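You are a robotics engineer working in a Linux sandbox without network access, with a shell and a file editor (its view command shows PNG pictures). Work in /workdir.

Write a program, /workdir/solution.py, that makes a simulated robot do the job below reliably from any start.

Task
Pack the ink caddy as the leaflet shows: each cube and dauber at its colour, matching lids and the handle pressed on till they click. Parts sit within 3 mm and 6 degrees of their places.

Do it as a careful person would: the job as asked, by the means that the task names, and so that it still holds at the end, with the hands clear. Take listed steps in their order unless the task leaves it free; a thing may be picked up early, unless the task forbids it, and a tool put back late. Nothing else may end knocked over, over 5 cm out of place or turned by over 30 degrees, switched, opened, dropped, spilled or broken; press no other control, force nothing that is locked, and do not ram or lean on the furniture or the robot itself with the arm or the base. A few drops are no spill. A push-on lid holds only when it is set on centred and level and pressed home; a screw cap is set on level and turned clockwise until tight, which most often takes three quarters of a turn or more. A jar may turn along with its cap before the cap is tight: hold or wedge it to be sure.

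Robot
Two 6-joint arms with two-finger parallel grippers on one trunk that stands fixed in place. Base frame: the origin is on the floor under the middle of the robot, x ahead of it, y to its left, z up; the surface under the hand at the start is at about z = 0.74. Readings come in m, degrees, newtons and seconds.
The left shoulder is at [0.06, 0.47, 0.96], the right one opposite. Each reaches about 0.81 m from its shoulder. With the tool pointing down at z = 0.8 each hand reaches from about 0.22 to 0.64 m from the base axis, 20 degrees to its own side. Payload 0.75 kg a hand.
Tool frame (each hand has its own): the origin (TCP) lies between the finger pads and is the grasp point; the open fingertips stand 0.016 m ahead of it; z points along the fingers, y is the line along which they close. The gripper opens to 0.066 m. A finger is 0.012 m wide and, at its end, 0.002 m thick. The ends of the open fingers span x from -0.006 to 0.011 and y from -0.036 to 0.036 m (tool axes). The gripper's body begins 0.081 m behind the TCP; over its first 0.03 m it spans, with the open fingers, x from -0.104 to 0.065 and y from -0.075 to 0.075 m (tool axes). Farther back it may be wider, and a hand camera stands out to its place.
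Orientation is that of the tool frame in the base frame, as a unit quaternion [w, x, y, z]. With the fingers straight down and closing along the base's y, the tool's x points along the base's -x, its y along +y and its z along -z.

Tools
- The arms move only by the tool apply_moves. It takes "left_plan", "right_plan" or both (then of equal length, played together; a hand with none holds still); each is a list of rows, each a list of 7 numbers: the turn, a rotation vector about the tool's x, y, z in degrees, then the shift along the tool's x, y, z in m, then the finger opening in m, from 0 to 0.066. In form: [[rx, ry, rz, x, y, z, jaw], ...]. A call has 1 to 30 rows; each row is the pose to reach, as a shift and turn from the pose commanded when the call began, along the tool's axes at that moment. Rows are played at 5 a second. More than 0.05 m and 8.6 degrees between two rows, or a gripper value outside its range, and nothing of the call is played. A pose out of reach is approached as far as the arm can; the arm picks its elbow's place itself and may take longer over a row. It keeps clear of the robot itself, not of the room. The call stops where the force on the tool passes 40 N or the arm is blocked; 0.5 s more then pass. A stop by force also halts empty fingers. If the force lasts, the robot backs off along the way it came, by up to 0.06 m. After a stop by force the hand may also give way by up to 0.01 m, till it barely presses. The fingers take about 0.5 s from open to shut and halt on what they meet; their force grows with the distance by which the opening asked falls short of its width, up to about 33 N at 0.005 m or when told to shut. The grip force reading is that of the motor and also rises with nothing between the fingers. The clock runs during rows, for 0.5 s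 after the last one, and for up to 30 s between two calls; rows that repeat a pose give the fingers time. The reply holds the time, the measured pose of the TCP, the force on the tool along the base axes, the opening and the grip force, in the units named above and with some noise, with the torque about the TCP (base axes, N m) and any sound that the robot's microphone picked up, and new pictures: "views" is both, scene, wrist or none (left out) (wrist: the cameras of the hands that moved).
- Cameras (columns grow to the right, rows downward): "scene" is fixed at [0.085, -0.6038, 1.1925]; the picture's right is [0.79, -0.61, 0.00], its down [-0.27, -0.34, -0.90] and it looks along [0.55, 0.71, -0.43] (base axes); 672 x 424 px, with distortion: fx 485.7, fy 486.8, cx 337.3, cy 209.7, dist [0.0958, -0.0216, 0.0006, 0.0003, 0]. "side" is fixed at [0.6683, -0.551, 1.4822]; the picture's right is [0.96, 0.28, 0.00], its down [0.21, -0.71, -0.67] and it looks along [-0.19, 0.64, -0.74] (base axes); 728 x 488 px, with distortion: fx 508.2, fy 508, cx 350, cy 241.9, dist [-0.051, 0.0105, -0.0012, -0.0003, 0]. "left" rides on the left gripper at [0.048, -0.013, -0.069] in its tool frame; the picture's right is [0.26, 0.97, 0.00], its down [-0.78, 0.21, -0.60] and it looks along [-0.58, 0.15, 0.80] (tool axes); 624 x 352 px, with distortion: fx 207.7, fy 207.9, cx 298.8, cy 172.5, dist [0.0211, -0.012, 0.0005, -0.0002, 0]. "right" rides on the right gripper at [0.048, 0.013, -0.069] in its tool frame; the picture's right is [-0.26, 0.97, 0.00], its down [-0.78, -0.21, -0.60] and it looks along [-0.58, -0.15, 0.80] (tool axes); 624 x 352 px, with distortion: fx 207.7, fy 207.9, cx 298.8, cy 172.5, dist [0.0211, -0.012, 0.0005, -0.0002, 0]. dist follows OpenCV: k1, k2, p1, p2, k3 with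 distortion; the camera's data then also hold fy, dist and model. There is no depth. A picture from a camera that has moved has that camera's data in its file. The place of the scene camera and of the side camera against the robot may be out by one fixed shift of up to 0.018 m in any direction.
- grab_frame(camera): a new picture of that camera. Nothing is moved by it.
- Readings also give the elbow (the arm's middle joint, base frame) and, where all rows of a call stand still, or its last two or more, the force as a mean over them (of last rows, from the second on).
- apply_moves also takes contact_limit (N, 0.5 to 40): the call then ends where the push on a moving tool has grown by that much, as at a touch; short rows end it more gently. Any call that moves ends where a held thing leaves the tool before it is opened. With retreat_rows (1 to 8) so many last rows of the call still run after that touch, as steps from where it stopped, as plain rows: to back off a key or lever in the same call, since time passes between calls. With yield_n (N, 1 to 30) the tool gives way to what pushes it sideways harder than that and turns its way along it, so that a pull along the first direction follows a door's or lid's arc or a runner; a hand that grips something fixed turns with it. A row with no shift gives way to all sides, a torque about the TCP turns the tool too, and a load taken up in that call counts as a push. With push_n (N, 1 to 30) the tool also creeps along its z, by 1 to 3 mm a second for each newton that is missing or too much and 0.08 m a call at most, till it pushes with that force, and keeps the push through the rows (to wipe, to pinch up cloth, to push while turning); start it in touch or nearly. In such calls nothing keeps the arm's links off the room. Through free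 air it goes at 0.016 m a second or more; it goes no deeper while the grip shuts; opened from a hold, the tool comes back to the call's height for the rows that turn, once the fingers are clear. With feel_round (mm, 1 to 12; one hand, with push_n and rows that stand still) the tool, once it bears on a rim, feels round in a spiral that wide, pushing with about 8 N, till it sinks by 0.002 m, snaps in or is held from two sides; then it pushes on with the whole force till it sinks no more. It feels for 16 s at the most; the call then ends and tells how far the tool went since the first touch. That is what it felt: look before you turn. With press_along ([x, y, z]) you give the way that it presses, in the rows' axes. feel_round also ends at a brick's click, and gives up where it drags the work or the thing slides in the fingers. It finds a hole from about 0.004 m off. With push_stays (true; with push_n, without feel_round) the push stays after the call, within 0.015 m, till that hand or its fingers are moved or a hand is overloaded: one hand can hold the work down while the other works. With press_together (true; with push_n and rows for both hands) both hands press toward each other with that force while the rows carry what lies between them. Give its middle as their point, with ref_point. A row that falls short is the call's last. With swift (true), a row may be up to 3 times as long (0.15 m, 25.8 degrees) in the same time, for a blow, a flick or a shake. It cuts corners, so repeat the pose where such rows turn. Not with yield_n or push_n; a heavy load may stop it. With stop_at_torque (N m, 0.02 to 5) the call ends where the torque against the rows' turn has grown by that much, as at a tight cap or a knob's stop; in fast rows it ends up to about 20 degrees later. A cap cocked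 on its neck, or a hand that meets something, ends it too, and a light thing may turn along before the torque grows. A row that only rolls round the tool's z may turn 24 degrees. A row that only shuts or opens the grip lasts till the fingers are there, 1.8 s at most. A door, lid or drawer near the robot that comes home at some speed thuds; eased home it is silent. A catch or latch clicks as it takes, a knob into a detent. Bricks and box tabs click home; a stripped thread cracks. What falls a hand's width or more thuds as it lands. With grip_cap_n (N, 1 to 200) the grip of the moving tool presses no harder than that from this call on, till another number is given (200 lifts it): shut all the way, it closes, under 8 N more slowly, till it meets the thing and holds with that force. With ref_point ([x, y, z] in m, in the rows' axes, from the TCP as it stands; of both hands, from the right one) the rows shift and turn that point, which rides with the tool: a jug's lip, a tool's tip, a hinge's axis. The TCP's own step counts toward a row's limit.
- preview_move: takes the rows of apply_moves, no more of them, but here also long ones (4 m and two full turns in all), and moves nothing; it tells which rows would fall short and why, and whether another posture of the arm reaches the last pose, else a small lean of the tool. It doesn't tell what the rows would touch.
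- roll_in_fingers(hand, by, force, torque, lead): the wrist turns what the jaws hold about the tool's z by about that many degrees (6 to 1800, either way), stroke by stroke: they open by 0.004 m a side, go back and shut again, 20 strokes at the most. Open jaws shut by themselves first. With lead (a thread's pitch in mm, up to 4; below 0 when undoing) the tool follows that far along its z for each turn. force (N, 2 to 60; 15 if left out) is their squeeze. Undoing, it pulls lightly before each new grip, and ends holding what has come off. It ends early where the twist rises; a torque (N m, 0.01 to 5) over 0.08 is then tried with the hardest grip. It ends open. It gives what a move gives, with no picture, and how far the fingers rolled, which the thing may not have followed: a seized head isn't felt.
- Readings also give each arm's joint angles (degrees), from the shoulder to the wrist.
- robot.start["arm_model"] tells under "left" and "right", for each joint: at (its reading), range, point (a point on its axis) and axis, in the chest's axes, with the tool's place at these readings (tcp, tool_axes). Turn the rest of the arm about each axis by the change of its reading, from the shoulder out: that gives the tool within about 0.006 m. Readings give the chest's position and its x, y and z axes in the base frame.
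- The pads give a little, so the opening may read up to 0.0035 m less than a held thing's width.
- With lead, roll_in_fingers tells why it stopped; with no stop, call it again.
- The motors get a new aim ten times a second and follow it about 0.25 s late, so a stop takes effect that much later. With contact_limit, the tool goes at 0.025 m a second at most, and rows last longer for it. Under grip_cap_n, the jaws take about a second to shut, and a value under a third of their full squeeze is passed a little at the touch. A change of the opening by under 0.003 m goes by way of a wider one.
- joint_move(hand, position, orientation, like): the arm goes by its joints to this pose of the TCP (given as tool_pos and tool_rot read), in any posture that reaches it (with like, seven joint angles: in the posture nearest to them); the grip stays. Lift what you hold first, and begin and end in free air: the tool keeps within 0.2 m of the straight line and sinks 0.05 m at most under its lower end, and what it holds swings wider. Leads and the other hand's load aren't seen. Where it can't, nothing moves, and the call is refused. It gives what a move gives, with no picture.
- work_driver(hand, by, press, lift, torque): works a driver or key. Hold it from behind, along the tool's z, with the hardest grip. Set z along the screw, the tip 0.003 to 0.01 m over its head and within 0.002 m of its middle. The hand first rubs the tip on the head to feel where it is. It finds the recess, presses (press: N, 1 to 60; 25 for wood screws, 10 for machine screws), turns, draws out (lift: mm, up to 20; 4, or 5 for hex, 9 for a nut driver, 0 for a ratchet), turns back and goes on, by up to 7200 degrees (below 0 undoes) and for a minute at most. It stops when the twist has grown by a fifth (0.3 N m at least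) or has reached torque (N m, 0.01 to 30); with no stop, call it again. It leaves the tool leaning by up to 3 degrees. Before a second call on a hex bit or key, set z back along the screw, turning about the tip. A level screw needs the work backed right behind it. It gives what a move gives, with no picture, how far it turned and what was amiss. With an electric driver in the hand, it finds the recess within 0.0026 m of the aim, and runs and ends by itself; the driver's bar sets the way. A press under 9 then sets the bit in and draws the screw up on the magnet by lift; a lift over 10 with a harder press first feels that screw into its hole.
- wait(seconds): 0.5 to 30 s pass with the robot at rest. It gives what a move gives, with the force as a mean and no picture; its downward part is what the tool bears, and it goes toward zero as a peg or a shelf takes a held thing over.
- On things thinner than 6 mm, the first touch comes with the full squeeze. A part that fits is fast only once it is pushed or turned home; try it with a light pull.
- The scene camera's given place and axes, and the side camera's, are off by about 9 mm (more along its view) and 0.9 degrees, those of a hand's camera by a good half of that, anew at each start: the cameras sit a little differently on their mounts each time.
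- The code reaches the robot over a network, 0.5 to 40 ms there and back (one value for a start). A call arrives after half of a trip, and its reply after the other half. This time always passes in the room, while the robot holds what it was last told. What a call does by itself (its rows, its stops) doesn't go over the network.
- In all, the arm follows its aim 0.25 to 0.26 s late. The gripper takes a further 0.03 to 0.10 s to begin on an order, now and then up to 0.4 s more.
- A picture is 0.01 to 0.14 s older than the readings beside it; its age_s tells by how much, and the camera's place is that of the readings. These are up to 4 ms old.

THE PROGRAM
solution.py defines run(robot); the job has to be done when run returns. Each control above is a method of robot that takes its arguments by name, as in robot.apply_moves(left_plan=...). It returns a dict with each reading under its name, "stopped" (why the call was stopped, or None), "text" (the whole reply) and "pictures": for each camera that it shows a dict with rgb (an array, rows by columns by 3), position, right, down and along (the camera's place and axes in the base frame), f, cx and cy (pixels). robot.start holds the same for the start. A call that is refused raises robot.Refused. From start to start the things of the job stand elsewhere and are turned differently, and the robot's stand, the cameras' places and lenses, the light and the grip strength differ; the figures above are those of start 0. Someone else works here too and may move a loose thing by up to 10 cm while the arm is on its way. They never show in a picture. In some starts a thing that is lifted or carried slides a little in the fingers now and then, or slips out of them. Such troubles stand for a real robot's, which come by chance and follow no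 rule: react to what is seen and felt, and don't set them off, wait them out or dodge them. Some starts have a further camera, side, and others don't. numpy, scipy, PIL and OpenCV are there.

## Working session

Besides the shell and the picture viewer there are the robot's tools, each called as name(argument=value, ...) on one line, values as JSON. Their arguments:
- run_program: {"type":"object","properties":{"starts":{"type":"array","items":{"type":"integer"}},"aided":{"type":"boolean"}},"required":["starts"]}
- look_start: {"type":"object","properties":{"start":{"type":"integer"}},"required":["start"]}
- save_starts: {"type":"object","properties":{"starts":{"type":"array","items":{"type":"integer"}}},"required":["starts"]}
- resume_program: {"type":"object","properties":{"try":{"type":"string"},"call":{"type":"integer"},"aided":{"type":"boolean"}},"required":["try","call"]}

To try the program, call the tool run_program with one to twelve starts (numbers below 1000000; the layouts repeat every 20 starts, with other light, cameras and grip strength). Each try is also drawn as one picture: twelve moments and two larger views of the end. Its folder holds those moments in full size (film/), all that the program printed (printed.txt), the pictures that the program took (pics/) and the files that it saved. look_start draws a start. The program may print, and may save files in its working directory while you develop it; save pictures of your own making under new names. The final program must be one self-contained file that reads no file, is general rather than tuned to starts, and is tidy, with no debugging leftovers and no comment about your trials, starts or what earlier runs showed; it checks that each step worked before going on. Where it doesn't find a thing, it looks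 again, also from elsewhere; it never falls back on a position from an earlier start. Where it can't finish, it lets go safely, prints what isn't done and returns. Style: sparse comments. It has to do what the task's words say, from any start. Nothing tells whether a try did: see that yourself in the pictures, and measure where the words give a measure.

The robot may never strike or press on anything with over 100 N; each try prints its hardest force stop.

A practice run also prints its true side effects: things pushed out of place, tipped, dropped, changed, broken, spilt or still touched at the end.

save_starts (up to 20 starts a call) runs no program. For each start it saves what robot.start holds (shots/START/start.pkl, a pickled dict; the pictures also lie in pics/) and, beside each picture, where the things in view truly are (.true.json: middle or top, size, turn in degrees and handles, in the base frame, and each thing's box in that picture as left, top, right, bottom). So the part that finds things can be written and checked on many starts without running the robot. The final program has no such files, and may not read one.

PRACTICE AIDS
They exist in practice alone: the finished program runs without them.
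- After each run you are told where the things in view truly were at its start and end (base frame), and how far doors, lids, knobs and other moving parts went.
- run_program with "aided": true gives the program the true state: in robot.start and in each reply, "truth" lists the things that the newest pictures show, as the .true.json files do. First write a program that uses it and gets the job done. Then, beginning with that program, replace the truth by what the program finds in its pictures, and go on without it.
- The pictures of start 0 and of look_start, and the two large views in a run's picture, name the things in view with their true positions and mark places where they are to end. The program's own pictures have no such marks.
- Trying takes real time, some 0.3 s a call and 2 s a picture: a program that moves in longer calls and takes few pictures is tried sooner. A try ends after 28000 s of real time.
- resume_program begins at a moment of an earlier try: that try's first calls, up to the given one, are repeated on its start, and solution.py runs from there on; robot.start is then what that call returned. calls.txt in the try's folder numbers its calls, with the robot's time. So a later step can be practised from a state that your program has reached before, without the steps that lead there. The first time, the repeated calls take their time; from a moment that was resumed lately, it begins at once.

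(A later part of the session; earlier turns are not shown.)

```bash
cd /workdir; cat src/j_job.py
```

```text
# ---------------------------------------------------------------- the job

SURVEY = {"right": [(0.58, -0.15), (0.56, -0.36), (0.45, -0.36), (0.45, -0.15), (0.32, -0.13), (0.32, -0.36)],
          "left": [(0.32, 0.18), (0.48, 0.2), (0.65, 0.23), (0.67, 0.43), (0.49, 0.43), (0.34, 0.42)]}
NUDGES = np.array([(0, 0), (0, 0), (1.5, 0), (-1.5, 0), (0, 1.5), (0, -1.5)]) * MM
MOST_MOVES = 12


def centred(hold):
    """The pads centre a part and turn it square to them."""
    z = unit(hold[:3, 2] * [1, 0, 1])
    return frame(np.c_[np.cross(Y, z), Y, z], hold[:3, 3] * [1, 0, 1])


class Job:
    def __init__(self, robot):
        self.calibration, self.scene = Calibration(), Scene()
        self.planner = Planner(self.scene, self.calibration)
        self.arms = {hand: Arm(robot, hand, self.calibration) for hand in SIDE}
        self.marks, self.arm, self.caddy_known, self.troubled = itertools.count(), self.arms["left"], False, False

    # getting about

    def travel(self, arm, T):
        """Goes to a pose, as low as it can while keeping well clear of everything."""
        outline, obstacles, start = arm.outline(), self.scene.obstacles(), arm.target
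        for height in TABLE + np.arange(0.075, 0.25, 0.015):
            ends = [moved(A, max(0, height - apply(A, outline)[:, 2].min()) * Z) for A in (start, T)]
            path = arc(arm.hand, *arm.joints_for(np.array(ends)))
            points = apply(np.array([self.calibration.tool(arm.hand, q) for q in path]), outline)
            if points[..., 2].min() > TABLE + 0.065 and gaps(obstacles, points).min() > 0.014:
                break
        arm.play(arm.line(start, ends[0]) + path + arm.line(ends[1], T))

    def park(self, arm):
        if apart(arm.pose, parking(arm.hand))[0] > 0.05:
            self.travel(arm, parking(arm.hand))

    def use(self, hand):
        """Gives an arm to work with, once the other is out of its way."""
        for arm in self.arms.values():
            if arm.hand != hand:
                self.park(arm)
        self.arm = self.arms[hand]
        return self.arm

    def behold(self, spot, distance, swerve=0, hands=tuple(SIDE)):
        hand, tool = self.planner.vantage(np.array([*spot[:2], TABLE + 0.01]), distance, swerve, hands)
        arm = self.use(hand)
        arm.jaw = OPEN
        self.travel(arm, tool)
        return arm.look()

    # looking

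    def learn_mount(self, arm):
        best = Fit(None)
        for heading in (0, 30, -30, 60):
            arm.play(arc(arm.hand, arm.aim, arm.joints_for(parking(arm.hand) @ frame(rz(rad(heading))))))
            best = max(best, fit_fingers(arm.picture(), arm.hand), key=lambda fit: fit.share)
            if best.share > 0.8:
                break
        if best.share < 0.4:
            raise Setback(f"the {arm.hand} camera doesn't show the fingers")
        self.calibration.add_fingers(arm.hand, best)

    def sight_caddy(self, hand, mark, guess, stations):
        """Looks at the caddy from these distances and sides, and notes what is seen for the calibration."""
        views = []
        for distance, swerve in stations:
            view, fit = self.behold(guess[:3, 3], distance, swerve * SIDE[hand], [hand]), Fit(None)
            if self.scene.caddy is not None:
                fit = fit_pose([view], caddy_edges, guess, spread(3, 10), (10, 8, 6, 4, 3, 2, 2), self.scene.screens(None, guess))
            if fit.share < 0.7:
                fit = max(fit, seek_caddy(view, guess), key=lambda fit: fit.count)
            if fit.share > 0.55 and fit.count > 80:
                self.calibration.add_sighting(mark, view, fit)
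                self.calibration.whites.setdefault(hand, caddy_white(view, fit.pose))
                self.scene.put_caddy(fit.pose)
                guess, views = self.scene.caddy, views + [view]
                if len(views) == 2:
                    return views
        raise CaddyLost("the caddy is not to be seen")

    def locate_caddy(self, guess):
        """Finds the caddy with both hands, calibrates them on it and reads its colours."""
        mark, views = next(self.marks), []
        for hand in sorted(SIDE, key=lambda hand: self.arms[hand] is not self.arm):
            views += self.sight_caddy(hand, mark, guess, [(0.18, 30), (0.12, -20), (0.22, 0), (0.15, 10), (0.26, -30)])
            guess = self.scene.caddy
        self.recalibrate(views)
        self.scene.put_caddy(self.calibration.pose_of(mark))
        self.scene.assign(read_slots(views, self.scene.caddy))
        self.caddy_known = True
        return mark, views

    def recalibrate(self, views):
        self.calibration.solve()
        for view in views:
            self.calibration.place(view)

    def survey(self):
        scene = self.scene
        for arm in self.arms.values():
            self.learn_mount(arm)
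        mark, views = self.locate_caddy(flat(0.5, 0.02))
        for hand in sorted(SIDE, key=lambda hand: self.arms[hand] is not self.arm):
            views += [self.behold(spot, 0.18, 15 * SIDE[hand], [hand]) for spot in SURVEY[hand]]
        for hand, mat in scene.mats.items():
            mat.pose = seek_mat(views, hand)
            for view in views:
                fit = fit_pose([view], mat.edges, mat.pose, spread(1, 6), (10, 8, 6, 4, 3, 2, 2))
                if fit.share > 0.6 and fit.count > 40:
                    self.calibration.add_sighting(hand, view, fit)
        self.recalibrate(views)
        scene.put_caddy(self.calibration.pose_of(mark))
        scene.leaflet = seek_leaflet(views)
        for hand, mat in scene.mats.items():
            if hand in self.calibration.places:
                mat.pose = self.calibration.pose_of(hand)
        scene.handle.pose, scene.handle.lost = scene.mats["right"].pose @ frame(rz(np.pi / 2), (67.8 * MM, 0, MAT)), False
        for part in scene.parts[:-1]:
            pose, score = scene.find(part, views)
            if score > FOUND:
                part.pose, part.lost = pose, False

    def search(self, part):
        """Looks for a part, first where it was last, then all over the table; what looks like it is checked from another side."""
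        scene, spots, best = self.scene, [*SURVEY["left"], (0.52, 0.03), (0.33, 0), *SURVEY["right"]], (None, FOUND)
        if part.pose is not None:
            spots = [part.middle] + sorted(spots, key=lambda spot: norm(part.middle[:2] - spot))
        for spot in spots:
            view = self.behold(spot, 0.16, 20 * np.sign(spot[1]))
            pose, score = scene.find(part, [view]) if part.pose is None else scene.trace(part, part.pose, [view], np.inf)
            if score > FOUND:
                second = self.behold(pose[:3, 3], 0.12, -20 * np.sign(spot[1]), [view.hand])
                best = better(best, scene.trace(part, pose, [view, second], 0.05))
            if best[1] > SURE:
                break
        if best[0] is None:
            raise Setback("it is not to be seen")
        part.pose, part.lost = best[0], False

    def inspect(self):
        """Looks the packed parts over; those that no view shows in place have to be sought."""
        scene = self.scene
        unseen = [part for part in scene.parts if part.packed]
        for hand, swerve in itertools.product(sorted(SIDE, key=lambda hand: self.arms[hand] is not self.arm), (25, -25)):
            if unseen:
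                view = self.behold(scene.caddy[:3, 3], 0.17, swerve * SIDE[hand], [hand])
                caddy = scene.follow_caddy(view)
                unseen = [part for part in unseen if not scene.seated(part, view, caddy)]
        for part in unseen:
            part.packed, part.lost = False, True

    # handling

    def pick(self, arm, part, move):
        scene, grasp = self.scene, part.grasps[move.pitch]
        part.pose, arm.jaw = move.source, move.opening
        tool = part.pose @ grasp
        self.travel(arm, moved(tool, 0.065 * unit(upward(tool) - tool[:3, 2])))
        scene.update(arm.look(), part)
        tool, (distance, angle) = part.pose @ grasp, apart(part.pose, move.source)
        blocked = gaps(scene.things(part), apply(tool[None], gripper(arm.jaw))).min() < 0
        if part.lost or distance > 0.012 or angle > 12 or blocked:
            raise Setback("things are not as they were last seen")
        arm.slide(moved(tool, 0.02 * upward(tool)))
        pose, score = scene.refit(part, part.pose, [arm.look()])
        if score < 0.7 * FOUND or norm(apply(pose, part.height / 2 * Z) - part.middle) > 0.008:
            raise Setback("it has moved")
        part.pose, tool = pose, pose @ grasp
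        arm.slide(moved(tool, 0.016 * upward(tool)))
        arm.work([(tool, 0 * Z)], 5 * MM)
        if apart(arm.pose, tool)[0] > 4 * MM:
            raise Setback("the fingers don't get round it")
        hold = centred(inv(arm.pose) @ part.pose)
        arm.grip(0)
        if not arm.holds(part):
            arm.grip(move.opening)
            part.lost = True
            raise Setback("the fingers don't hold it squarely")
        arm.load, arm.hold, arm.pitch, part.lost = part, hold, move.pitch, True
        arm.slide(moved(arm.pose, 0.025 * upward(tool)), 0.008)

    def check_hold(self, arm, view, tool):
        """Measures how the part sits in the fingers, which this view has at the given pose."""
        if arm.opening < arm.load.width - 5 * MM:
            raise Setback("it has slipped")
        fit = arm.load.fit_held(view, tool, arm.hold)
        if fit.share > 0.5:
            arm.hold = fit.pose

    def release(self, arm, opening):
        part = arm.load
        arm.relax()
        part.pose, part.lost, arm.load = arm.pose @ arm.hold, False, None
        arm.grip(opening)
        arm.slide(moved(arm.pose, 0.045 * Z), 0.015)

    def put_down(self, arm, target):
        self.travel(arm, moved(target, 0.015 * Z) @ inv(arm.hold))
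        self.check_hold(arm, arm.look(), arm.pose)
        arm.slide(moved(target, 0.008 * Z) @ inv(arm.hold))
        arm.work([(moved(target, -MM * Z) @ inv(arm.hold), -2 * Z)])
        part = arm.load
        self.release(arm, part.width + 13 * MM)
        part.pose = target

    def hover(self, arm, place, observer):
        """Brings the load over its place, and measures both. Gives the caddy's pose."""
        scene, part, caddy = self.scene, arm.load, self.scene.caddy
        planned = caddy @ place @ part.grasps[arm.pitch]
        for move in (self.travel, Arm.slide, Arm.slide, Arm.slide):
            tool = moved(caddy @ place, (part.depth + 0.016) * Z) @ inv(arm.hold) @ shift(part.aside)
            distance, angle = apart(arm.pose, tool)
            if move is Arm.slide and distance < 6 * MM and angle < 4:
                break
            if apart(tool, planned)[1] > 25:
                raise Setback("it has turned in the fingers")
            move(arm, tool)
            view, load = arm.look(), part.solids(arm.pose @ arm.hold)
            if observer:
                other = observer.look()
                seen = scene.follow_caddy(other, load)
            caddy = scene.follow_caddy(view, load)
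            self.check_hold(arm, *((other, seen @ inv(caddy) @ arm.pose) if observer else (view, arm.pose)))
        return caddy

    def insert(self, arm, place, observer):
        """Sets the load into its place, trying a little to each side where it doesn't go in."""
        part = arm.load
        for nudge in NUDGES:
            caddy = self.hover(arm, place, observer)
            goal, arm.clicks = caddy @ place @ shift(*nudge), 0
            corner = np.sign(apply(inv(goal), shoulder(arm.hand))) * [1, 1, 0]
            above, entry, *home = [(goal @ pose @ inv(arm.hold), goal[:3, :3] @ force) for pose, force in part.way_in(corner)]

            def offset():
                return apply(inv(goal), (arm.pose @ arm.hold)[:3, 3])
            arm.settle(above[0])
            arm.work([entry])
            if offset()[2] < max(part.depth - 2 * MM, 9 * MM):
                arm.work(home)
                if arm.clicks > 0 if part.clicks else offset()[2] < 2.5 * MM:
                    return self.scene.put_caddy(moved(caddy, goal[:3, :3] @ offset()))
            arm.relax()
            arm.slide(moved(arm.pose, (part.depth + 0.01) * Z), 0.008)
        raise Setback("it doesn't go in")

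    def press(self, part):
        """Presses a part that sits in its place home with the shut fingertips."""
        top = part.place @ shift(z=part.height)
        hand, heading, lean = self.planner.hooking(apply(self.scene.caddy, top[:3, 3]), 0 * Z)
        arm = self.use(hand)
        arm.jaw = 0

        def touching(caddy, height):
            return pointing(apply(caddy @ top, height * Z), heading, lean) @ shift(*-TIP)
        self.travel(arm, touching(self.scene.caddy, 0.025))
        caddy = self.scene.follow_caddy(arm.look())
        arm.settle(touching(caddy, 5 * MM))
        arm.work([(touching(caddy, -MM), -3 * Z), (touching(caddy, -MM), -20 * Z)])
        arm.relax()
        arm.slide(moved(arm.pose, 0.04 * Z), 0.01)

    def transfer(self, part, move):
        scene, arm, observer = self.scene, self.use(move.hand), None
        place = inv(scene.caddy) @ move.target
        self.pick(arm, part, move)
        if not move.packs:
            return self.put_down(arm, move.target)
        if part is scene.handle:
            observer = next(other for other in self.arms.values() if other is not arm)
            observer.jaw = OPEN
            self.travel(observer, self.planner.lookout(observer.hand, move.target @ inv(arm.hold)))
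        self.insert(arm, place, observer)
        self.release(arm, part.width + 9 * MM)
        part.lost, view = True, (observer or arm).look()
        if not scene.seated(part, view, scene.follow_caddy(view)) or part.clicks and arm.clicks < 1:
            raise Setback("it isn't firmly in its place")
        scene.note_packed(part)

    def confirm(self, part):
        """Whether a part that lies about in its place is properly there; one that clicks is pressed home first."""
        scene = self.scene
        if part.clicks:
            self.press(part)
        for swerve in (20, -20):
            view = self.behold(part.middle, 0.1 + part.height, swerve)
            if scene.seated(part, view, scene.follow_caddy(view)):
                scene.note_packed(part)
                break
        return part.packed

    def draw_caddy(self):
        """Hooks the shut fingers into one of the caddy's holes and pulls it closer."""
        scene = self.scene
        hook, pull, poses = self.planner.haul()
        lane = [CADDY_BOXES[0].placed(pose) for pose in poses[2:]]
        for part in scene.parts:
            if not (part.lost or part.packed) and min(box.distance(apply(part.pose, part.hull)).min() for box in lane) < 0.012:
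                move = self.planner.plan(part, lane)
                if move:
                    return self.transfer(part, move)
        hand, heading, lean = self.planner.hooking(apply(scene.caddy, hook), pull)
        arm = self.use(hand)
        arm.jaw = 0

        def hooked(caddy, height):
            return pointing(apply(caddy, hook + height * Z), heading, lean) @ shift(*-TIP)
        self.travel(arm, hooked(scene.caddy, 0.025))
        caddy = scene.follow_caddy(arm.look())
        arm.settle(hooked(caddy, 3 * MM))
        self.caddy_known, start = False, hooked(caddy, -6 * MM)
        arm.work([(start, -6 * Z)])
        drawing = 6 * unit(pull) - 7 * Z
        arm.work([(start, drawing), (moved(start, pull), drawing)], 6 * MM)
        arm.relax()
        scene.put_caddy(moved(poses[-1], (arm.pose - moved(start, pull))[:3, 3]))
        arm.slide(moved(arm.pose, 0.04 * Z), 0.01)

    def advance(self, part):
        """Does the next thing that is needed to get a part packed."""
        scene = self.scene
        if norm(scene.caddy[:2, 3] - (BERTH, 0)) > 0.045 and not all(dauber.packed for dauber in scene.daubers):
            return self.draw_caddy()
        if part.lost:
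            self.search(part)
        goal = scene.caddy @ part.place
        distance, angle = apart(goal, part.like(part.pose, goal))
        if distance < 7 * MM and angle < 8 and self.confirm(part):
            return None
        move = self.planner.plan(part)
        if move:
            return self.transfer(part, move)
        loose = [other for other in scene.parts[:-1] if not (other.lost or other.packed or other is part)]
        for other in sorted(loose, key=lambda other: norm(other.middle - part.middle))[:2]:
            move = norm(other.middle - part.middle) < 0.09 and self.planner.plan(other, part.solids(part.pose))
            if move:
                return self.transfer(other, move)
        part.lost = True
        raise Setback("no way to take it")

    def withdraw(self):
        """Backs off after a setback, and puts down what is still held."""
        arm = self.arm
        arm.relax()
        if arm.load and arm.opening < 0.5 * arm.load.width:
            arm.load.pose, arm.load = arm.pose @ arm.hold, None
        arm.slide(moved(arm.pose, 0.035 * upward(arm.pose)), 0.01)
        if arm.load:
            self.put_down(arm, self.planner.rest_for(arm.load, arm.hand, arm.pitch))
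        self.troubled = False

    def attempt(self, action, *arguments):
        """Whether the action came through; what an earlier setback has left undone is put right first."""
        try:
            if self.troubled:
                self.withdraw()
            if self.scene.caddy is not None and not self.caddy_known:
                self.locate_caddy(self.scene.caddy)
            action(*arguments)
            return True
        except Setback as setback:
            print(", ".join([*map(str, arguments), str(setback)]))
            self.troubled, self.caddy_known = True, self.caddy_known and not isinstance(setback, CaddyLost)
            return False

    def pack(self):
        if not any(self.attempt(self.survey) for _ in range(3)):
            return
        due = []
        for step in self.scene.steps:
            due.append(step)
            for _ in range(2):
                while waiting := next(filter(None, ([part for part in parts if not part.packed] for parts in due)), None):
                    part = min(waiting, key=lambda part: part.moves // 4)
                    if part.moves == MOST_MOVES:
                        return
                    part.moves += 1
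                    self.attempt(self.advance, part)
                if self.attempt(self.inspect) and all(part.packed for parts in due for part in parts):
                    break

    def finish(self):
        """Empties the hands and takes them out of the way."""
        self.caddy_known = True
        any(self.attempt(lambda: self.park(self.arm) or self.use(self.arm.hand)) for _ in range(3))


def run(robot):
    job = Job(robot)
    job.pack()
    job.finish()
    left = [str(part) for part in job.scene.parts if not part.packed]
    print("Not packed: " + ", ".join(left) if left else "The caddy is packed.")
```

run_program(starts=[20,23,35,36], aided=true)

```text
start 20: the program ran to its end; ended at 406 s after 203 calls; force stops 0; side effects: caddy red lid is still touched; picture: runs/023_start20/film.png
truly, at the start (base frame, m): weighted ink caddy middle [0.518, 0.055, 0.756], turned -90.0 degrees; red ink cube middle [0.41, 0.31, 0.755], turned 129.0 degrees; red dauber middle [0.763, 0.341, 0.764], turned -71.0 degrees; orange ink cube middle [0.523, 0.383, 0.759], turned -88.0 degrees; orange dauber middle [0.59, 0.272, 0.773], turned -88.0 degrees; yellow ink cube middle [0.454, 0.207, 0.759], turned -1.0 degrees; yellow dauber middle [0.588, 0.352, 0.773], turned -88.0 degrees; green ink cube middle [0.493, 0.267, 0.759], turned -20.0 degrees; green dauber middle [0.643, 0.207, 0.753], turned 134.0 degrees; blue ink cube middle [0.524, 0.33, 0.759], turned -88.0 degrees; blue dauber middle [0.604, 0.505, 0.764], turned 123.0 degrees; purple ink cube middle [0.407, 0.457, 0.756], turned 43.0 degrees; purple dauber middle [0.639, 0.35, 0.748], turned -84.0 degrees; red lid middle [0.515, -0.271, 0.754], turned 75.0 degrees; orange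 lid middle [0.428, -0.295, 0.752], turned -80.0 degrees; yellow lid middle [0.578, -0.082, 0.752], turned -153.0 degrees
truly, at the end (base frame, m): weighted ink caddy middle [0.327, 0.026, 0.756], turned -87.0 degrees; red ink cube middle [0.376, 0.086, 0.764], turned -177.0 degrees; orange ink cube middle [0.377, 0.028, 0.764], turned 3.0 degrees; orange dauber middle [0.59, 0.272, 0.773], turned -88.0 degrees; yellow ink cube middle [0.38, -0.027, 0.764], turned 2.0 degrees; yellow dauber middle [0.588, 0.352, 0.773], turned -88.0 degrees; green ink cube middle [0.273, 0.08, 0.764], turned 2.0 degrees; green dauber middle [0.643, 0.207, 0.753], turned 134.0 degrees; blue ink cube middle [0.275, 0.025, 0.764], turned -87.0 degrees; blue dauber middle [0.604, 0.505, 0.764], turned 123.0 degrees; purple ink cube middle [0.278, -0.032, 0.764], turned 92.0 degrees; purple dauber middle [0.639, 0.35, 0.748], turned -84.0 degrees; red lid middle [0.376, 0.086, 0.773], turned 92.0 degrees; orange lid middle [0.428, -0.295, 0.752], turned -80.0 degrees; yellow lid middle [0.578, -0.082, 0.752], turned -153.0 degrees; green lid middle [0.447, -0.109, 0.754], turned -78.0 degrees
red cube, it has moved
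red cube, things are not as they were last seen
    ~~~~~~~~~~~~^^^^^^^^^^^^^^^^^^^^^^^^^^
  File "solution.py", line 1656, in release
    arm.relax()
    ~~~~~~~~~^^
  File "solution.py", line 1064, in relax
    self.play([self.q] * 2, [0 * Z] * 2)
    ~~~~~~~~~^^^^^^^^^^^^^^^^^^^^^^^^^^^
  File "solution.py", line 1031, in play
    self.send(commands[k:k + 30])
    ~~~~~~~~~^^^^^^^^^^^^^^^^^^^^
  File "solution.py", line 1010, in send
    self.read(self.robot.apply_moves(**{f"{self.hand}_plan": rows}, views="none"))
              ~~~~~~~~~~~~~~~~~~~~~~^^^^^^^^^^^^^^^^^^^^^^^^^^^^^^^^^^^^^^^^^^^^^
  File "solution.py", line 1886, in call
    reply = getattr(self.robot, name)(**options)
    return self._answer()
           ~~~~~~~~~~~~^^
Refused: row 1 steps farther than a row can; nothing moved

start 23: the program ran to its end; ended at 512 s after 272 calls; force stops 0; side effects: caddy green lid is still touched; picture: runs/023_start23/film.png
truly, at the start (base frame, m): weighted ink caddy middle [0.498, 0.048, 0.756], turned 171.0 degrees; red ink cube middle [0.412, 0.304, 0.75], turned 0.0 degrees; red dauber middle [0.598, 0.39, 0.773], turned -90.0 degrees; orange ink cube middle [0.553, 0.411, 0.759], turned -19.0 degrees; orange dauber middle [0.645, 0.211, 0.764], turned -17.0 degrees; yellow ink cube middle [0.41, 0.235, 0.75], turned -36.0 degrees; yellow dauber middle [0.659, 0.292, 0.764], turned 58.0 degrees; green ink cube middle [0.517, 0.222, 0.759], turned -104.0 degrees; green dauber middle [0.647, 0.254, 0.764], turned -5.0 degrees; blue ink cube middle [0.497, 0.347, 0.759], turned -46.0 degrees; blue dauber middle [0.653, 0.444, 0.748], turned -93.0 degrees; purple ink cube middle [0.411, 0.389, 0.75], turned -159.0 degrees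; purple dauber middle [0.569, 0.324, 0.773], turned 124.0 degrees; red lid middle [0.534, -0.292, 0.754], turned -90.0 degrees; orange lid middle [0.49, -0.354, 0.753], turned -35.0 degrees; yellow lid middle [0.549, -0.128, 0.754], turned 139.0 degrees
truly, at the end (base frame, m): weighted ink caddy middle [0.324, 0.035, 0.756], turned 171.0 degrees; red ink cube middle [0.371, -0.023, 0.764], turned -99.0 degrees; red dauber middle [0.598, 0.39, 0.773], turned -90.0 degrees; orange ink cube middle [0.316, -0.015, 0.764], turned -100.0 degrees; orange dauber middle [0.645, 0.211, 0.764], turned -17.0 degrees; yellow ink cube middle [0.26, -0.007, 0.764], turned -99.0 degrees; yellow dauber middle [0.659, 0.292, 0.764], turned 58.0 degrees; green ink cube middle [0.387, 0.076, 0.764], turned 171.0 degrees; green dauber middle [0.647, 0.254, 0.764], turned -5.0 degrees; blue ink cube middle [0.333, 0.086, 0.764], turned -99.0 degrees; blue dauber middle [0.653, 0.444, 0.748], turned -93.0 degrees; purple ink cube middle [0.277, 0.095, 0.764], turned 81.0 degrees; purple dauber middle [0.569, 0.324, 0.773], turned 124.0 degrees; red lid middle [0.371, -0.023, 0.774], turned -9.0 degrees; orange lid middle [0.316, -0.015, 0.774], turned -9.0 degrees; yellow lid middle [0.26, -0.007, 0.774], turned -99.0 degrees
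green cube, the fingers don't get round it
    ~~~~~~~~~~~~^^^^^^^^^^^^^^^^^^^^^^^^^^
  File "solution.py", line 1656, in release
    arm.relax()
    ~~~~~~~~~^^
  File "solution.py", line 1064, in relax
    self.play([self.q] * 2, [0 * Z] * 2)
    ~~~~~~~~~^^^^^^^^^^^^^^^^^^^^^^^^^^^
  File "solution.py", line 1031, in play
    self.send(commands[k:k + 30])
    ~~~~~~~~~^^^^^^^^^^^^^^^^^^^^
  File "solution.py", line 1010, in send
    self.read(self.robot.apply_moves(**{f"{self.hand}_plan": rows}, views="none"))
              ~~~~~~~~~~~~~~~~~~~~~~^^^^^^^^^^^^^^^^^^^^^^^^^^^^^^^^^^^^^^^^^^^^^
  File "solution.py", line 1886, in call
    reply = getattr(self.robot, name)(**options)
    return self._answer()
           ~~~~~~~~~~~~^^
Refused: row 1 steps farther than a row can; nothing moved

start 35: the program ran to its end; ended at 7448 s after 3012 calls; force stops 0; side effects: none; picture: runs/023_start35/film.png
truly, at the start (base frame, m): weighted ink caddy middle [0.518, 0.014, 0.756], turned -95.0 degrees; red ink cube middle [0.449, 0.278, 0.759], turned -77.0 degrees; red dauber middle [0.502, 0.48, 0.764], turned -48.0 degrees; orange ink cube middle [0.406, 0.445, 0.75], turned 153.0 degrees; orange dauber middle [0.598, 0.22, 0.773], turned -90.0 degrees; yellow ink cube middle [0.47, 0.208, 0.759], turned -90.0 degrees; yellow dauber middle [0.656, 0.372, 0.764], turned 134.0 degrees; green ink cube middle [0.534, 0.208, 0.759], turned -90.0 degrees; green dauber middle [0.65, 0.242, 0.764], turned 176.0 degrees; blue ink cube middle [0.506, 0.295, 0.759], turned -111.0 degrees; blue dauber middle [0.721, 0.309, 0.764], turned -36.0 degrees; purple ink cube middle [0.455, 0.356, 0.759], turned -94.0 degrees; purple dauber middle [0.56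, 0.257, 0.773], turned -153.0 degrees; red lid middle [0.584, -0.352, 0.754], turned 2.0 degrees; orange lid middle [0.473, -0.347, 0.754], turned 84.0 degrees; yellow lid middle [0.513, -0.182, 0.754], turned 132.0 degrees
truly, at the end (base frame, m): weighted ink caddy middle [0.326, 0.025, 0.756], turned -93.0 degrees; red ink cube middle [0.38, 0.078, 0.764], turned -93.0 degrees; orange ink cube middle [0.377, 0.022, 0.764], turned 177.0 degrees; orange dauber middle [0.598, 0.22, 0.773], turned -90.0 degrees; yellow ink cube middle [0.374, -0.034, 0.764], turned -93.0 degrees; yellow dauber middle [0.656, 0.372, 0.764], turned 134.0 degrees; green ink cube middle [0.279, 0.083, 0.764], turned -93.0 degrees; green dauber middle [0.65, 0.242, 0.764], turned 176.0 degrees; blue ink cube middle [0.276, 0.027, 0.764], turned -93.0 degrees; blue dauber middle [0.721, 0.309, 0.764], turned -36.0 degrees; purple ink cube middle [0.273, -0.028, 0.764], turned -93.0 degrees; purple dauber middle [0.56, 0.257, 0.773], turned -153.0 degrees; red lid middle [0.38, 0.078, 0.774], turned 87.0 degrees; orange lid middle [0.377, 0.022, 0.774], turned 86.0 degrees; yellow lid middle [0.374, -0.034, 0.774], turned 87.0 degrees; green lid middle [0.279, 0.083, 0.774], turned 86.0 degrees
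red cube, it is not to be seen
red cube, it is not to be seen
orange cube, it is not to be seen
orange cube, it is not to be seen
orange cube, it is not to be seen
yellow cube, it is not to be seen
yellow cube, it is not to be seen
yellow cube, it is not to be seen
green cube, it is not to be seen
green cube, it is not to be seen
green cube, it is not to be seen
blue cube, it is not to be seen
blue cube, it is not to be seen
blue cube, it is not to be seen
purple cube, it is not to be seen
purple cube, it is not to be seen
purple cube, it is not to be seen
red cube, it is not to be seen
red cube, it is not to be seen
red cube, it is not to be seen
red cube, it is not to be seen
orange cube, it is not to be seen
orange cube, it is not to be seen
orange cube, it is not to be seen
orange cube, it is not to be seen
yellow cube, it is not to be seen
yellow cube, it is not to be seen
yellow cube, it is not to be seen
yellow cube, it is not to be seen
green cube, it is not to be seen
green cube, it is not to be seen
green cube, it is not to be seen
green cube, it is not to be seen
blue cube, it is not to be seen
blue cube, it is not to be seen
blue cube, it is not to be seen
blue cube, it is not to be seen
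purple cube, it is not to be seen
purple cube, it is not to be seen
purple cube, it is not to be seen
purple cube, it is not to be seen
red cube, it is not to be seen
red cube, it is not to be seen
red cube, it is not to be seen
red cube, it is not to be seen
orange cube, it is not to be seen
orange cube, it is not to be seen
orange cube, it is not to be seen
orange cube, it is not to be seen
yellow cube, it is not to be seen
yellow cube, it is not to be seen
yellow cube, it is not to be seen
yellow cube, it is not to be seen
green cube, it is not to be seen
green cube, it is not to be seen
green cube, it is not to be seen
green cube, it is not to be seen
blue cube, it is not to be seen
blue cube, it is not to be seen
blue cube, it is not to be seen
blue cube, it is not to be seen
purple cube, it is not to be seen
purple cube, it is not to be seen
purple cube, it is not to be seen
purple cube, it is not to be seen
Not packed: red cube, orange cube, yellow cube, green cube, blue cube, purple cube, red dauber, orange dauber, yellow dauber, green dauber, blue dauber, purple dauber, handle

start 36: the program ran to its end; ended at 1206 s after 555 calls; force stops 0; side effects: tee yellow is still touched; picture: runs/023_start36/film.png
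truly, at the start (base frame, m): weighted ink caddy middle [0.512, 0.047, 0.756], turned -92.0 degrees; red ink cube middle [0.41, 0.306, 0.75], turned 60.0 degrees; red dauber middle [0.553, 0.449, 0.773], turned -57.0 degrees; orange ink cube middle [0.537, 0.383, 0.759], turned -17.0 degrees; orange dauber middle [0.652, 0.228, 0.764], turned -57.0 degrees; yellow ink cube middle [0.445, 0.236, 0.759], turned -56.0 degrees; yellow dauber middle [0.657, 0.331, 0.764], turned 173.0 degrees; green ink cube middle [0.536, 0.239, 0.759], turned 129.0 degrees; green dauber middle [0.598, 0.23, 0.773], turned -90.0 degrees; blue ink cube middle [0.534, 0.33, 0.759], turned -90.0 degrees; blue dauber middle [0.652, 0.436, 0.764], turned -156.0 degrees; purple ink cube middle [0.345, 0.26, 0.75], turned 136.0 degrees; purple dauber middle [0.654, 0.291, 0.764], turned -98.0 degrees; red lid middle [0.548, -0.335, 0.754], turned -134.0 degrees; orange lid middle [0.473, -0.349, 0.754], turned -83.0 degrees; yellow lid middle [0.516, -0.162, 0.754], turned -133.0 degrees
truly, at the end (base frame, m): weighted ink caddy middle [0.334, 0.041, 0.756], turned -90.0 degrees; red ink cube middle [0.385, 0.097, 0.764], turned 90.0 degrees; red dauber middle [0.553, 0.449, 0.773], turned -57.0 degrees; orange ink cube middle [0.385, 0.04, 0.764], turned -90.0 degrees; orange dauber middle [0.652, 0.228, 0.764], turned -57.0 degrees; yellow ink cube middle [0.385, -0.016, 0.764], turned 0.0 degrees; yellow dauber middle [0.657, 0.331, 0.764], turned 173.0 degrees; green ink cube middle [0.283, 0.097, 0.764], turned 180.0 degrees; green dauber middle [0.598, 0.23, 0.773], turned -90.0 degrees; blue ink cube middle [0.283, 0.041, 0.764], turned -90.0 degrees; blue dauber middle [0.652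, 0.436, 0.764], turned -156.0 degrees; purple ink cube middle [0.283, -0.016, 0.764], turned 180.0 degrees; purple dauber middle [0.654, 0.291, 0.764], turned -98.0 degrees; red lid middle [0.385, 0.097, 0.774], turned -90.0 degrees; orange lid middle [0.385, 0.04, 0.774], turned -90.0 degrees; yellow lid middle [0.385, -0.016, 0.774], turned 180.0 degrees
red cube, things are not as they were last seen
red cube, things are not as they were last seen
orange cube, it is not to be seen
orange cube, it is not to be seen
orange cube, it is not to be seen
yellow cube, it is not to be seen
yellow cube, it is not to be seen
 behold
    self.travel(arm, tool)
    ~~~~~~~~~~~^^^^^^^^^^^
  File "solution.py", line 1493, in travel
    arm.play(arm.line(start, ends[0]) + path + arm.line(ends[1], T))
    ~~~~~~~~^^^^^^^^^^^^^^^^^^^^^^^^^^^^^^^^^^^^^^^^^^^^^^^^^^^^^^^^
  File "solution.py", line 1031, in play
    self.send(commands[k:k + 30])
    ~~~~~~~~~^^^^^^^^^^^^^^^^^^^^
  File "solution.py", line 1010, in send
    self.read(self.robot.apply_moves(**{f"{self.hand}_plan": rows}, views="none"))
              ~~~~~~~~~~~~~~~~~~~~~~^^^^^^^^^^^^^^^^^^^^^^^^^^^^^^^^^^^^^^^^^^^^^
  File "solution.py", line 1886, in call
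    reply = getattr(self.robot, name)(**options)
    return self._answer()
           ~~~~~~~~~~~~^^
Refused: row 1 steps farther than a row can; nothing moved
```

```bash
cd /workdir; cat src/g_arm.py
```

```text
# ---------------------------------------------------------------- arm control

class Setback(Exception):
    """A step did not work; the robot withdraws and tries again."""


class CaddyLost(Setback):
    """The caddy has to be sought again."""


STIFFNESS = np.array([155, 265, 260, 70, 40, 10])


def lead(q, sense):
    """How far past these angles the joints are told to go, against weight and friction, when moving in this sense."""
    lower = np.sin(q[1] + q[2])
    weight = -np.array([0, 1.17 * np.sin(q[1] + BEND) + 0.78 * lower, 0.41 * lower, 0, 0, 0])
    return rad(weight + sense * np.array([0.14, 0.38 - 0.56 * weight[1], 0.42, 0.18, 0.2, 0.15]))


def eased(count):
    s = np.arange(1, count + 1) / count
    return s * s * (3 - 2 * s)


def between(A, B, share):
    return frame(A[:3, :3] @ turn(share * turn_of(A[:3, :3].T @ B[:3, :3])), A[:3, 3] + share * (B - A)[:3, 3])


def arc(hand, start, end):
    """A path on which the joints turn evenly."""
    poses = [forward(hand, start + share * (end - start)) for share in np.linspace(0, 1, 9)]
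    distance, angle = np.max([apart(A, B) for A, B in zip(poses, poses[1:])], 0)
    return [start + share * (end - start) for share in eased(int(12 * max(distance / 0.032, angle / 7)) + 2)]


class Arm:
    """One arm, driven in calibrated coordinates. Its soft joints are told to go past their aims."""

    def __init__(self, robot, hand, calibration):
        self.robot, self.hand, self.calibration = robot, hand, calibration
        self.jaw, self.clicks = OPEN, 0
        self.load = self.hold = self.pitch = None
        self.read(robot.start)
        self.synchronise()

    def read(self, reply):
        self.q = joints_read(self.hand, reply)
        self.reply, self.opening = reply, reply[f"{self.hand}_width"]
        self.clicks += str(reply.get("heard")).count("snap") - str(reply.get("heard")).count("pop")

    def synchronise(self):
        """Makes the commanded pose known, which all rows refer to."""
        self.command = self.q + lead(self.q, 0)
        T = forward(self.hand, self.command)
        x, y, z, w = Rotation.from_matrix(T[:3, :3]).as_quat()
        try:
            self.read(self.robot.joint_move(hand=self.hand, position=T[:3, 3].tolist(), orientation=[w, x, y, z],
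                                            like=list(self.reply[f"{self.hand}_joint angles"])))
        except self.robot.Refused:
            self.command = self.q
        self.aim, self.sense, self.bias, self.force = self.q, np.zeros(6), np.zeros(6), np.zeros(3)

    @property
    def pose(self):
        return self.calibration.tool(self.hand, self.q)

    @property
    def target(self):
        return self.calibration.tool(self.hand, self.aim)

    def joints_for(self, T):
        return self.calibration.joints(self.hand, T)

    def outline(self):
        """Points on the gripper and its load, in the tool's frame."""
        load = [apply(self.hold, self.load.hull)] if self.load else []
        return np.vstack([gripper(max(self.jaw, self.opening)), *load])

    def send(self, commands):
        back = inv(forward(self.hand, self.command))
        steps = [twist_of(back @ forward(self.hand, command)) for command in commands]
        rows = np.array([[*deg(step[:3]), *step[3:], self.jaw] for step in steps]).tolist()
        self.read(self.robot.apply_moves(**{f"{self.hand}_plan": rows}, views="none"))
        self.command, stopped = commands[-1], self.reply["stopped"]
        if stopped:
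            self.synchronise()
            raise Setback(f"the {self.hand} arm was stopped: {stopped}")

    def give(self, q, force):
        """The joints' deflection when the fingertips push with this force."""
        T, J = forward(self.hand, q), jacobian(self.hand, q)
        push = T[:3, :3].T @ force
        return J.T @ np.r_[np.cross(TIP, push), push] / STIFFNESS

    def play(self, path, forces=None):
        """Follows a path of joint angles, in free air or pushing with these forces."""
        commands, last = [], self.aim
        for k, q in enumerate(path):
            going = abs(q - last) > rad(0.05)
            self.sense, last = np.where(going, np.sign(q - last), self.sense), np.where(going, q, last)
            commands.append(q + lead(q, self.sense) + self.bias + (0 if forces is None else self.give(q, forces[k])))
        commands.append(commands[-1])
        for k in range(0, len(commands), 30):
            self.send(commands[k:k + 30])
        self.aim, self.force = path[-1], np.zeros(3) if forces is None else forces[-1]
        if forces is None:
            self.bias, self.aim = self.bias + 0.6 * (self.aim - self.q), self.q

    def line(self, A, B, step=0.02):
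        """A straight path, with rows of at most this length."""
        distance, angle = apart(A, B)
        return [self.joints_for(between(A, B, share)) for share in eased(int(1.5 * max(distance / step, angle / 5)) + 1)]

    def slide(self, T, step=0.02):
        self.play(self.line(self.target, T, step))

    def settle(self, T):
        for _ in range(4):
            self.slide(T, 0.01)
            if norm((self.pose - T)[:2, 3]) < 0.6 * MM:
                break

    def work(self, stages, step=2 * MM):
        """Moves the tool slowly, in touch with something, through stages that each give a pose and a force."""
        path, forces = [], []
        for (A, a), (B, b) in zip([(self.target, self.force), *stages], stages):
            distance, angle = apart(A, B)
            count = int(max(distance / step, angle / 1.5, norm(b - a) / 5)) + 1
            shares = np.minimum(np.arange(1, count + 2) / count, 1)
            path += [self.joints_for(between(A, B, s)) for s in shares]
            forces += [a + s * (b - a) for s in shares]
        self.play(path, forces)

    def relax(self):
        """Takes the push off without pulling back."""
        self.aim, self.sense = self.q, np.zeros(6)
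        self.play([self.q] * 2, [0 * Z] * 2)

    def grip(self, opening):
        self.jaw = opening
        self.send([self.command] * 2)

    def holds(self, part):
        return -3.6 * MM < self.opening - part.width < 0

    def picture(self):
        return View(self.robot.grab_frame(camera=self.hand)["pictures"][self.hand], self.hand, self.q, self.opening)

    def look(self):
        view = self.picture()
        self.calibration.place(view)
        hide_fingers(view, self.calibration.mounts[self.hand])
        return view
```

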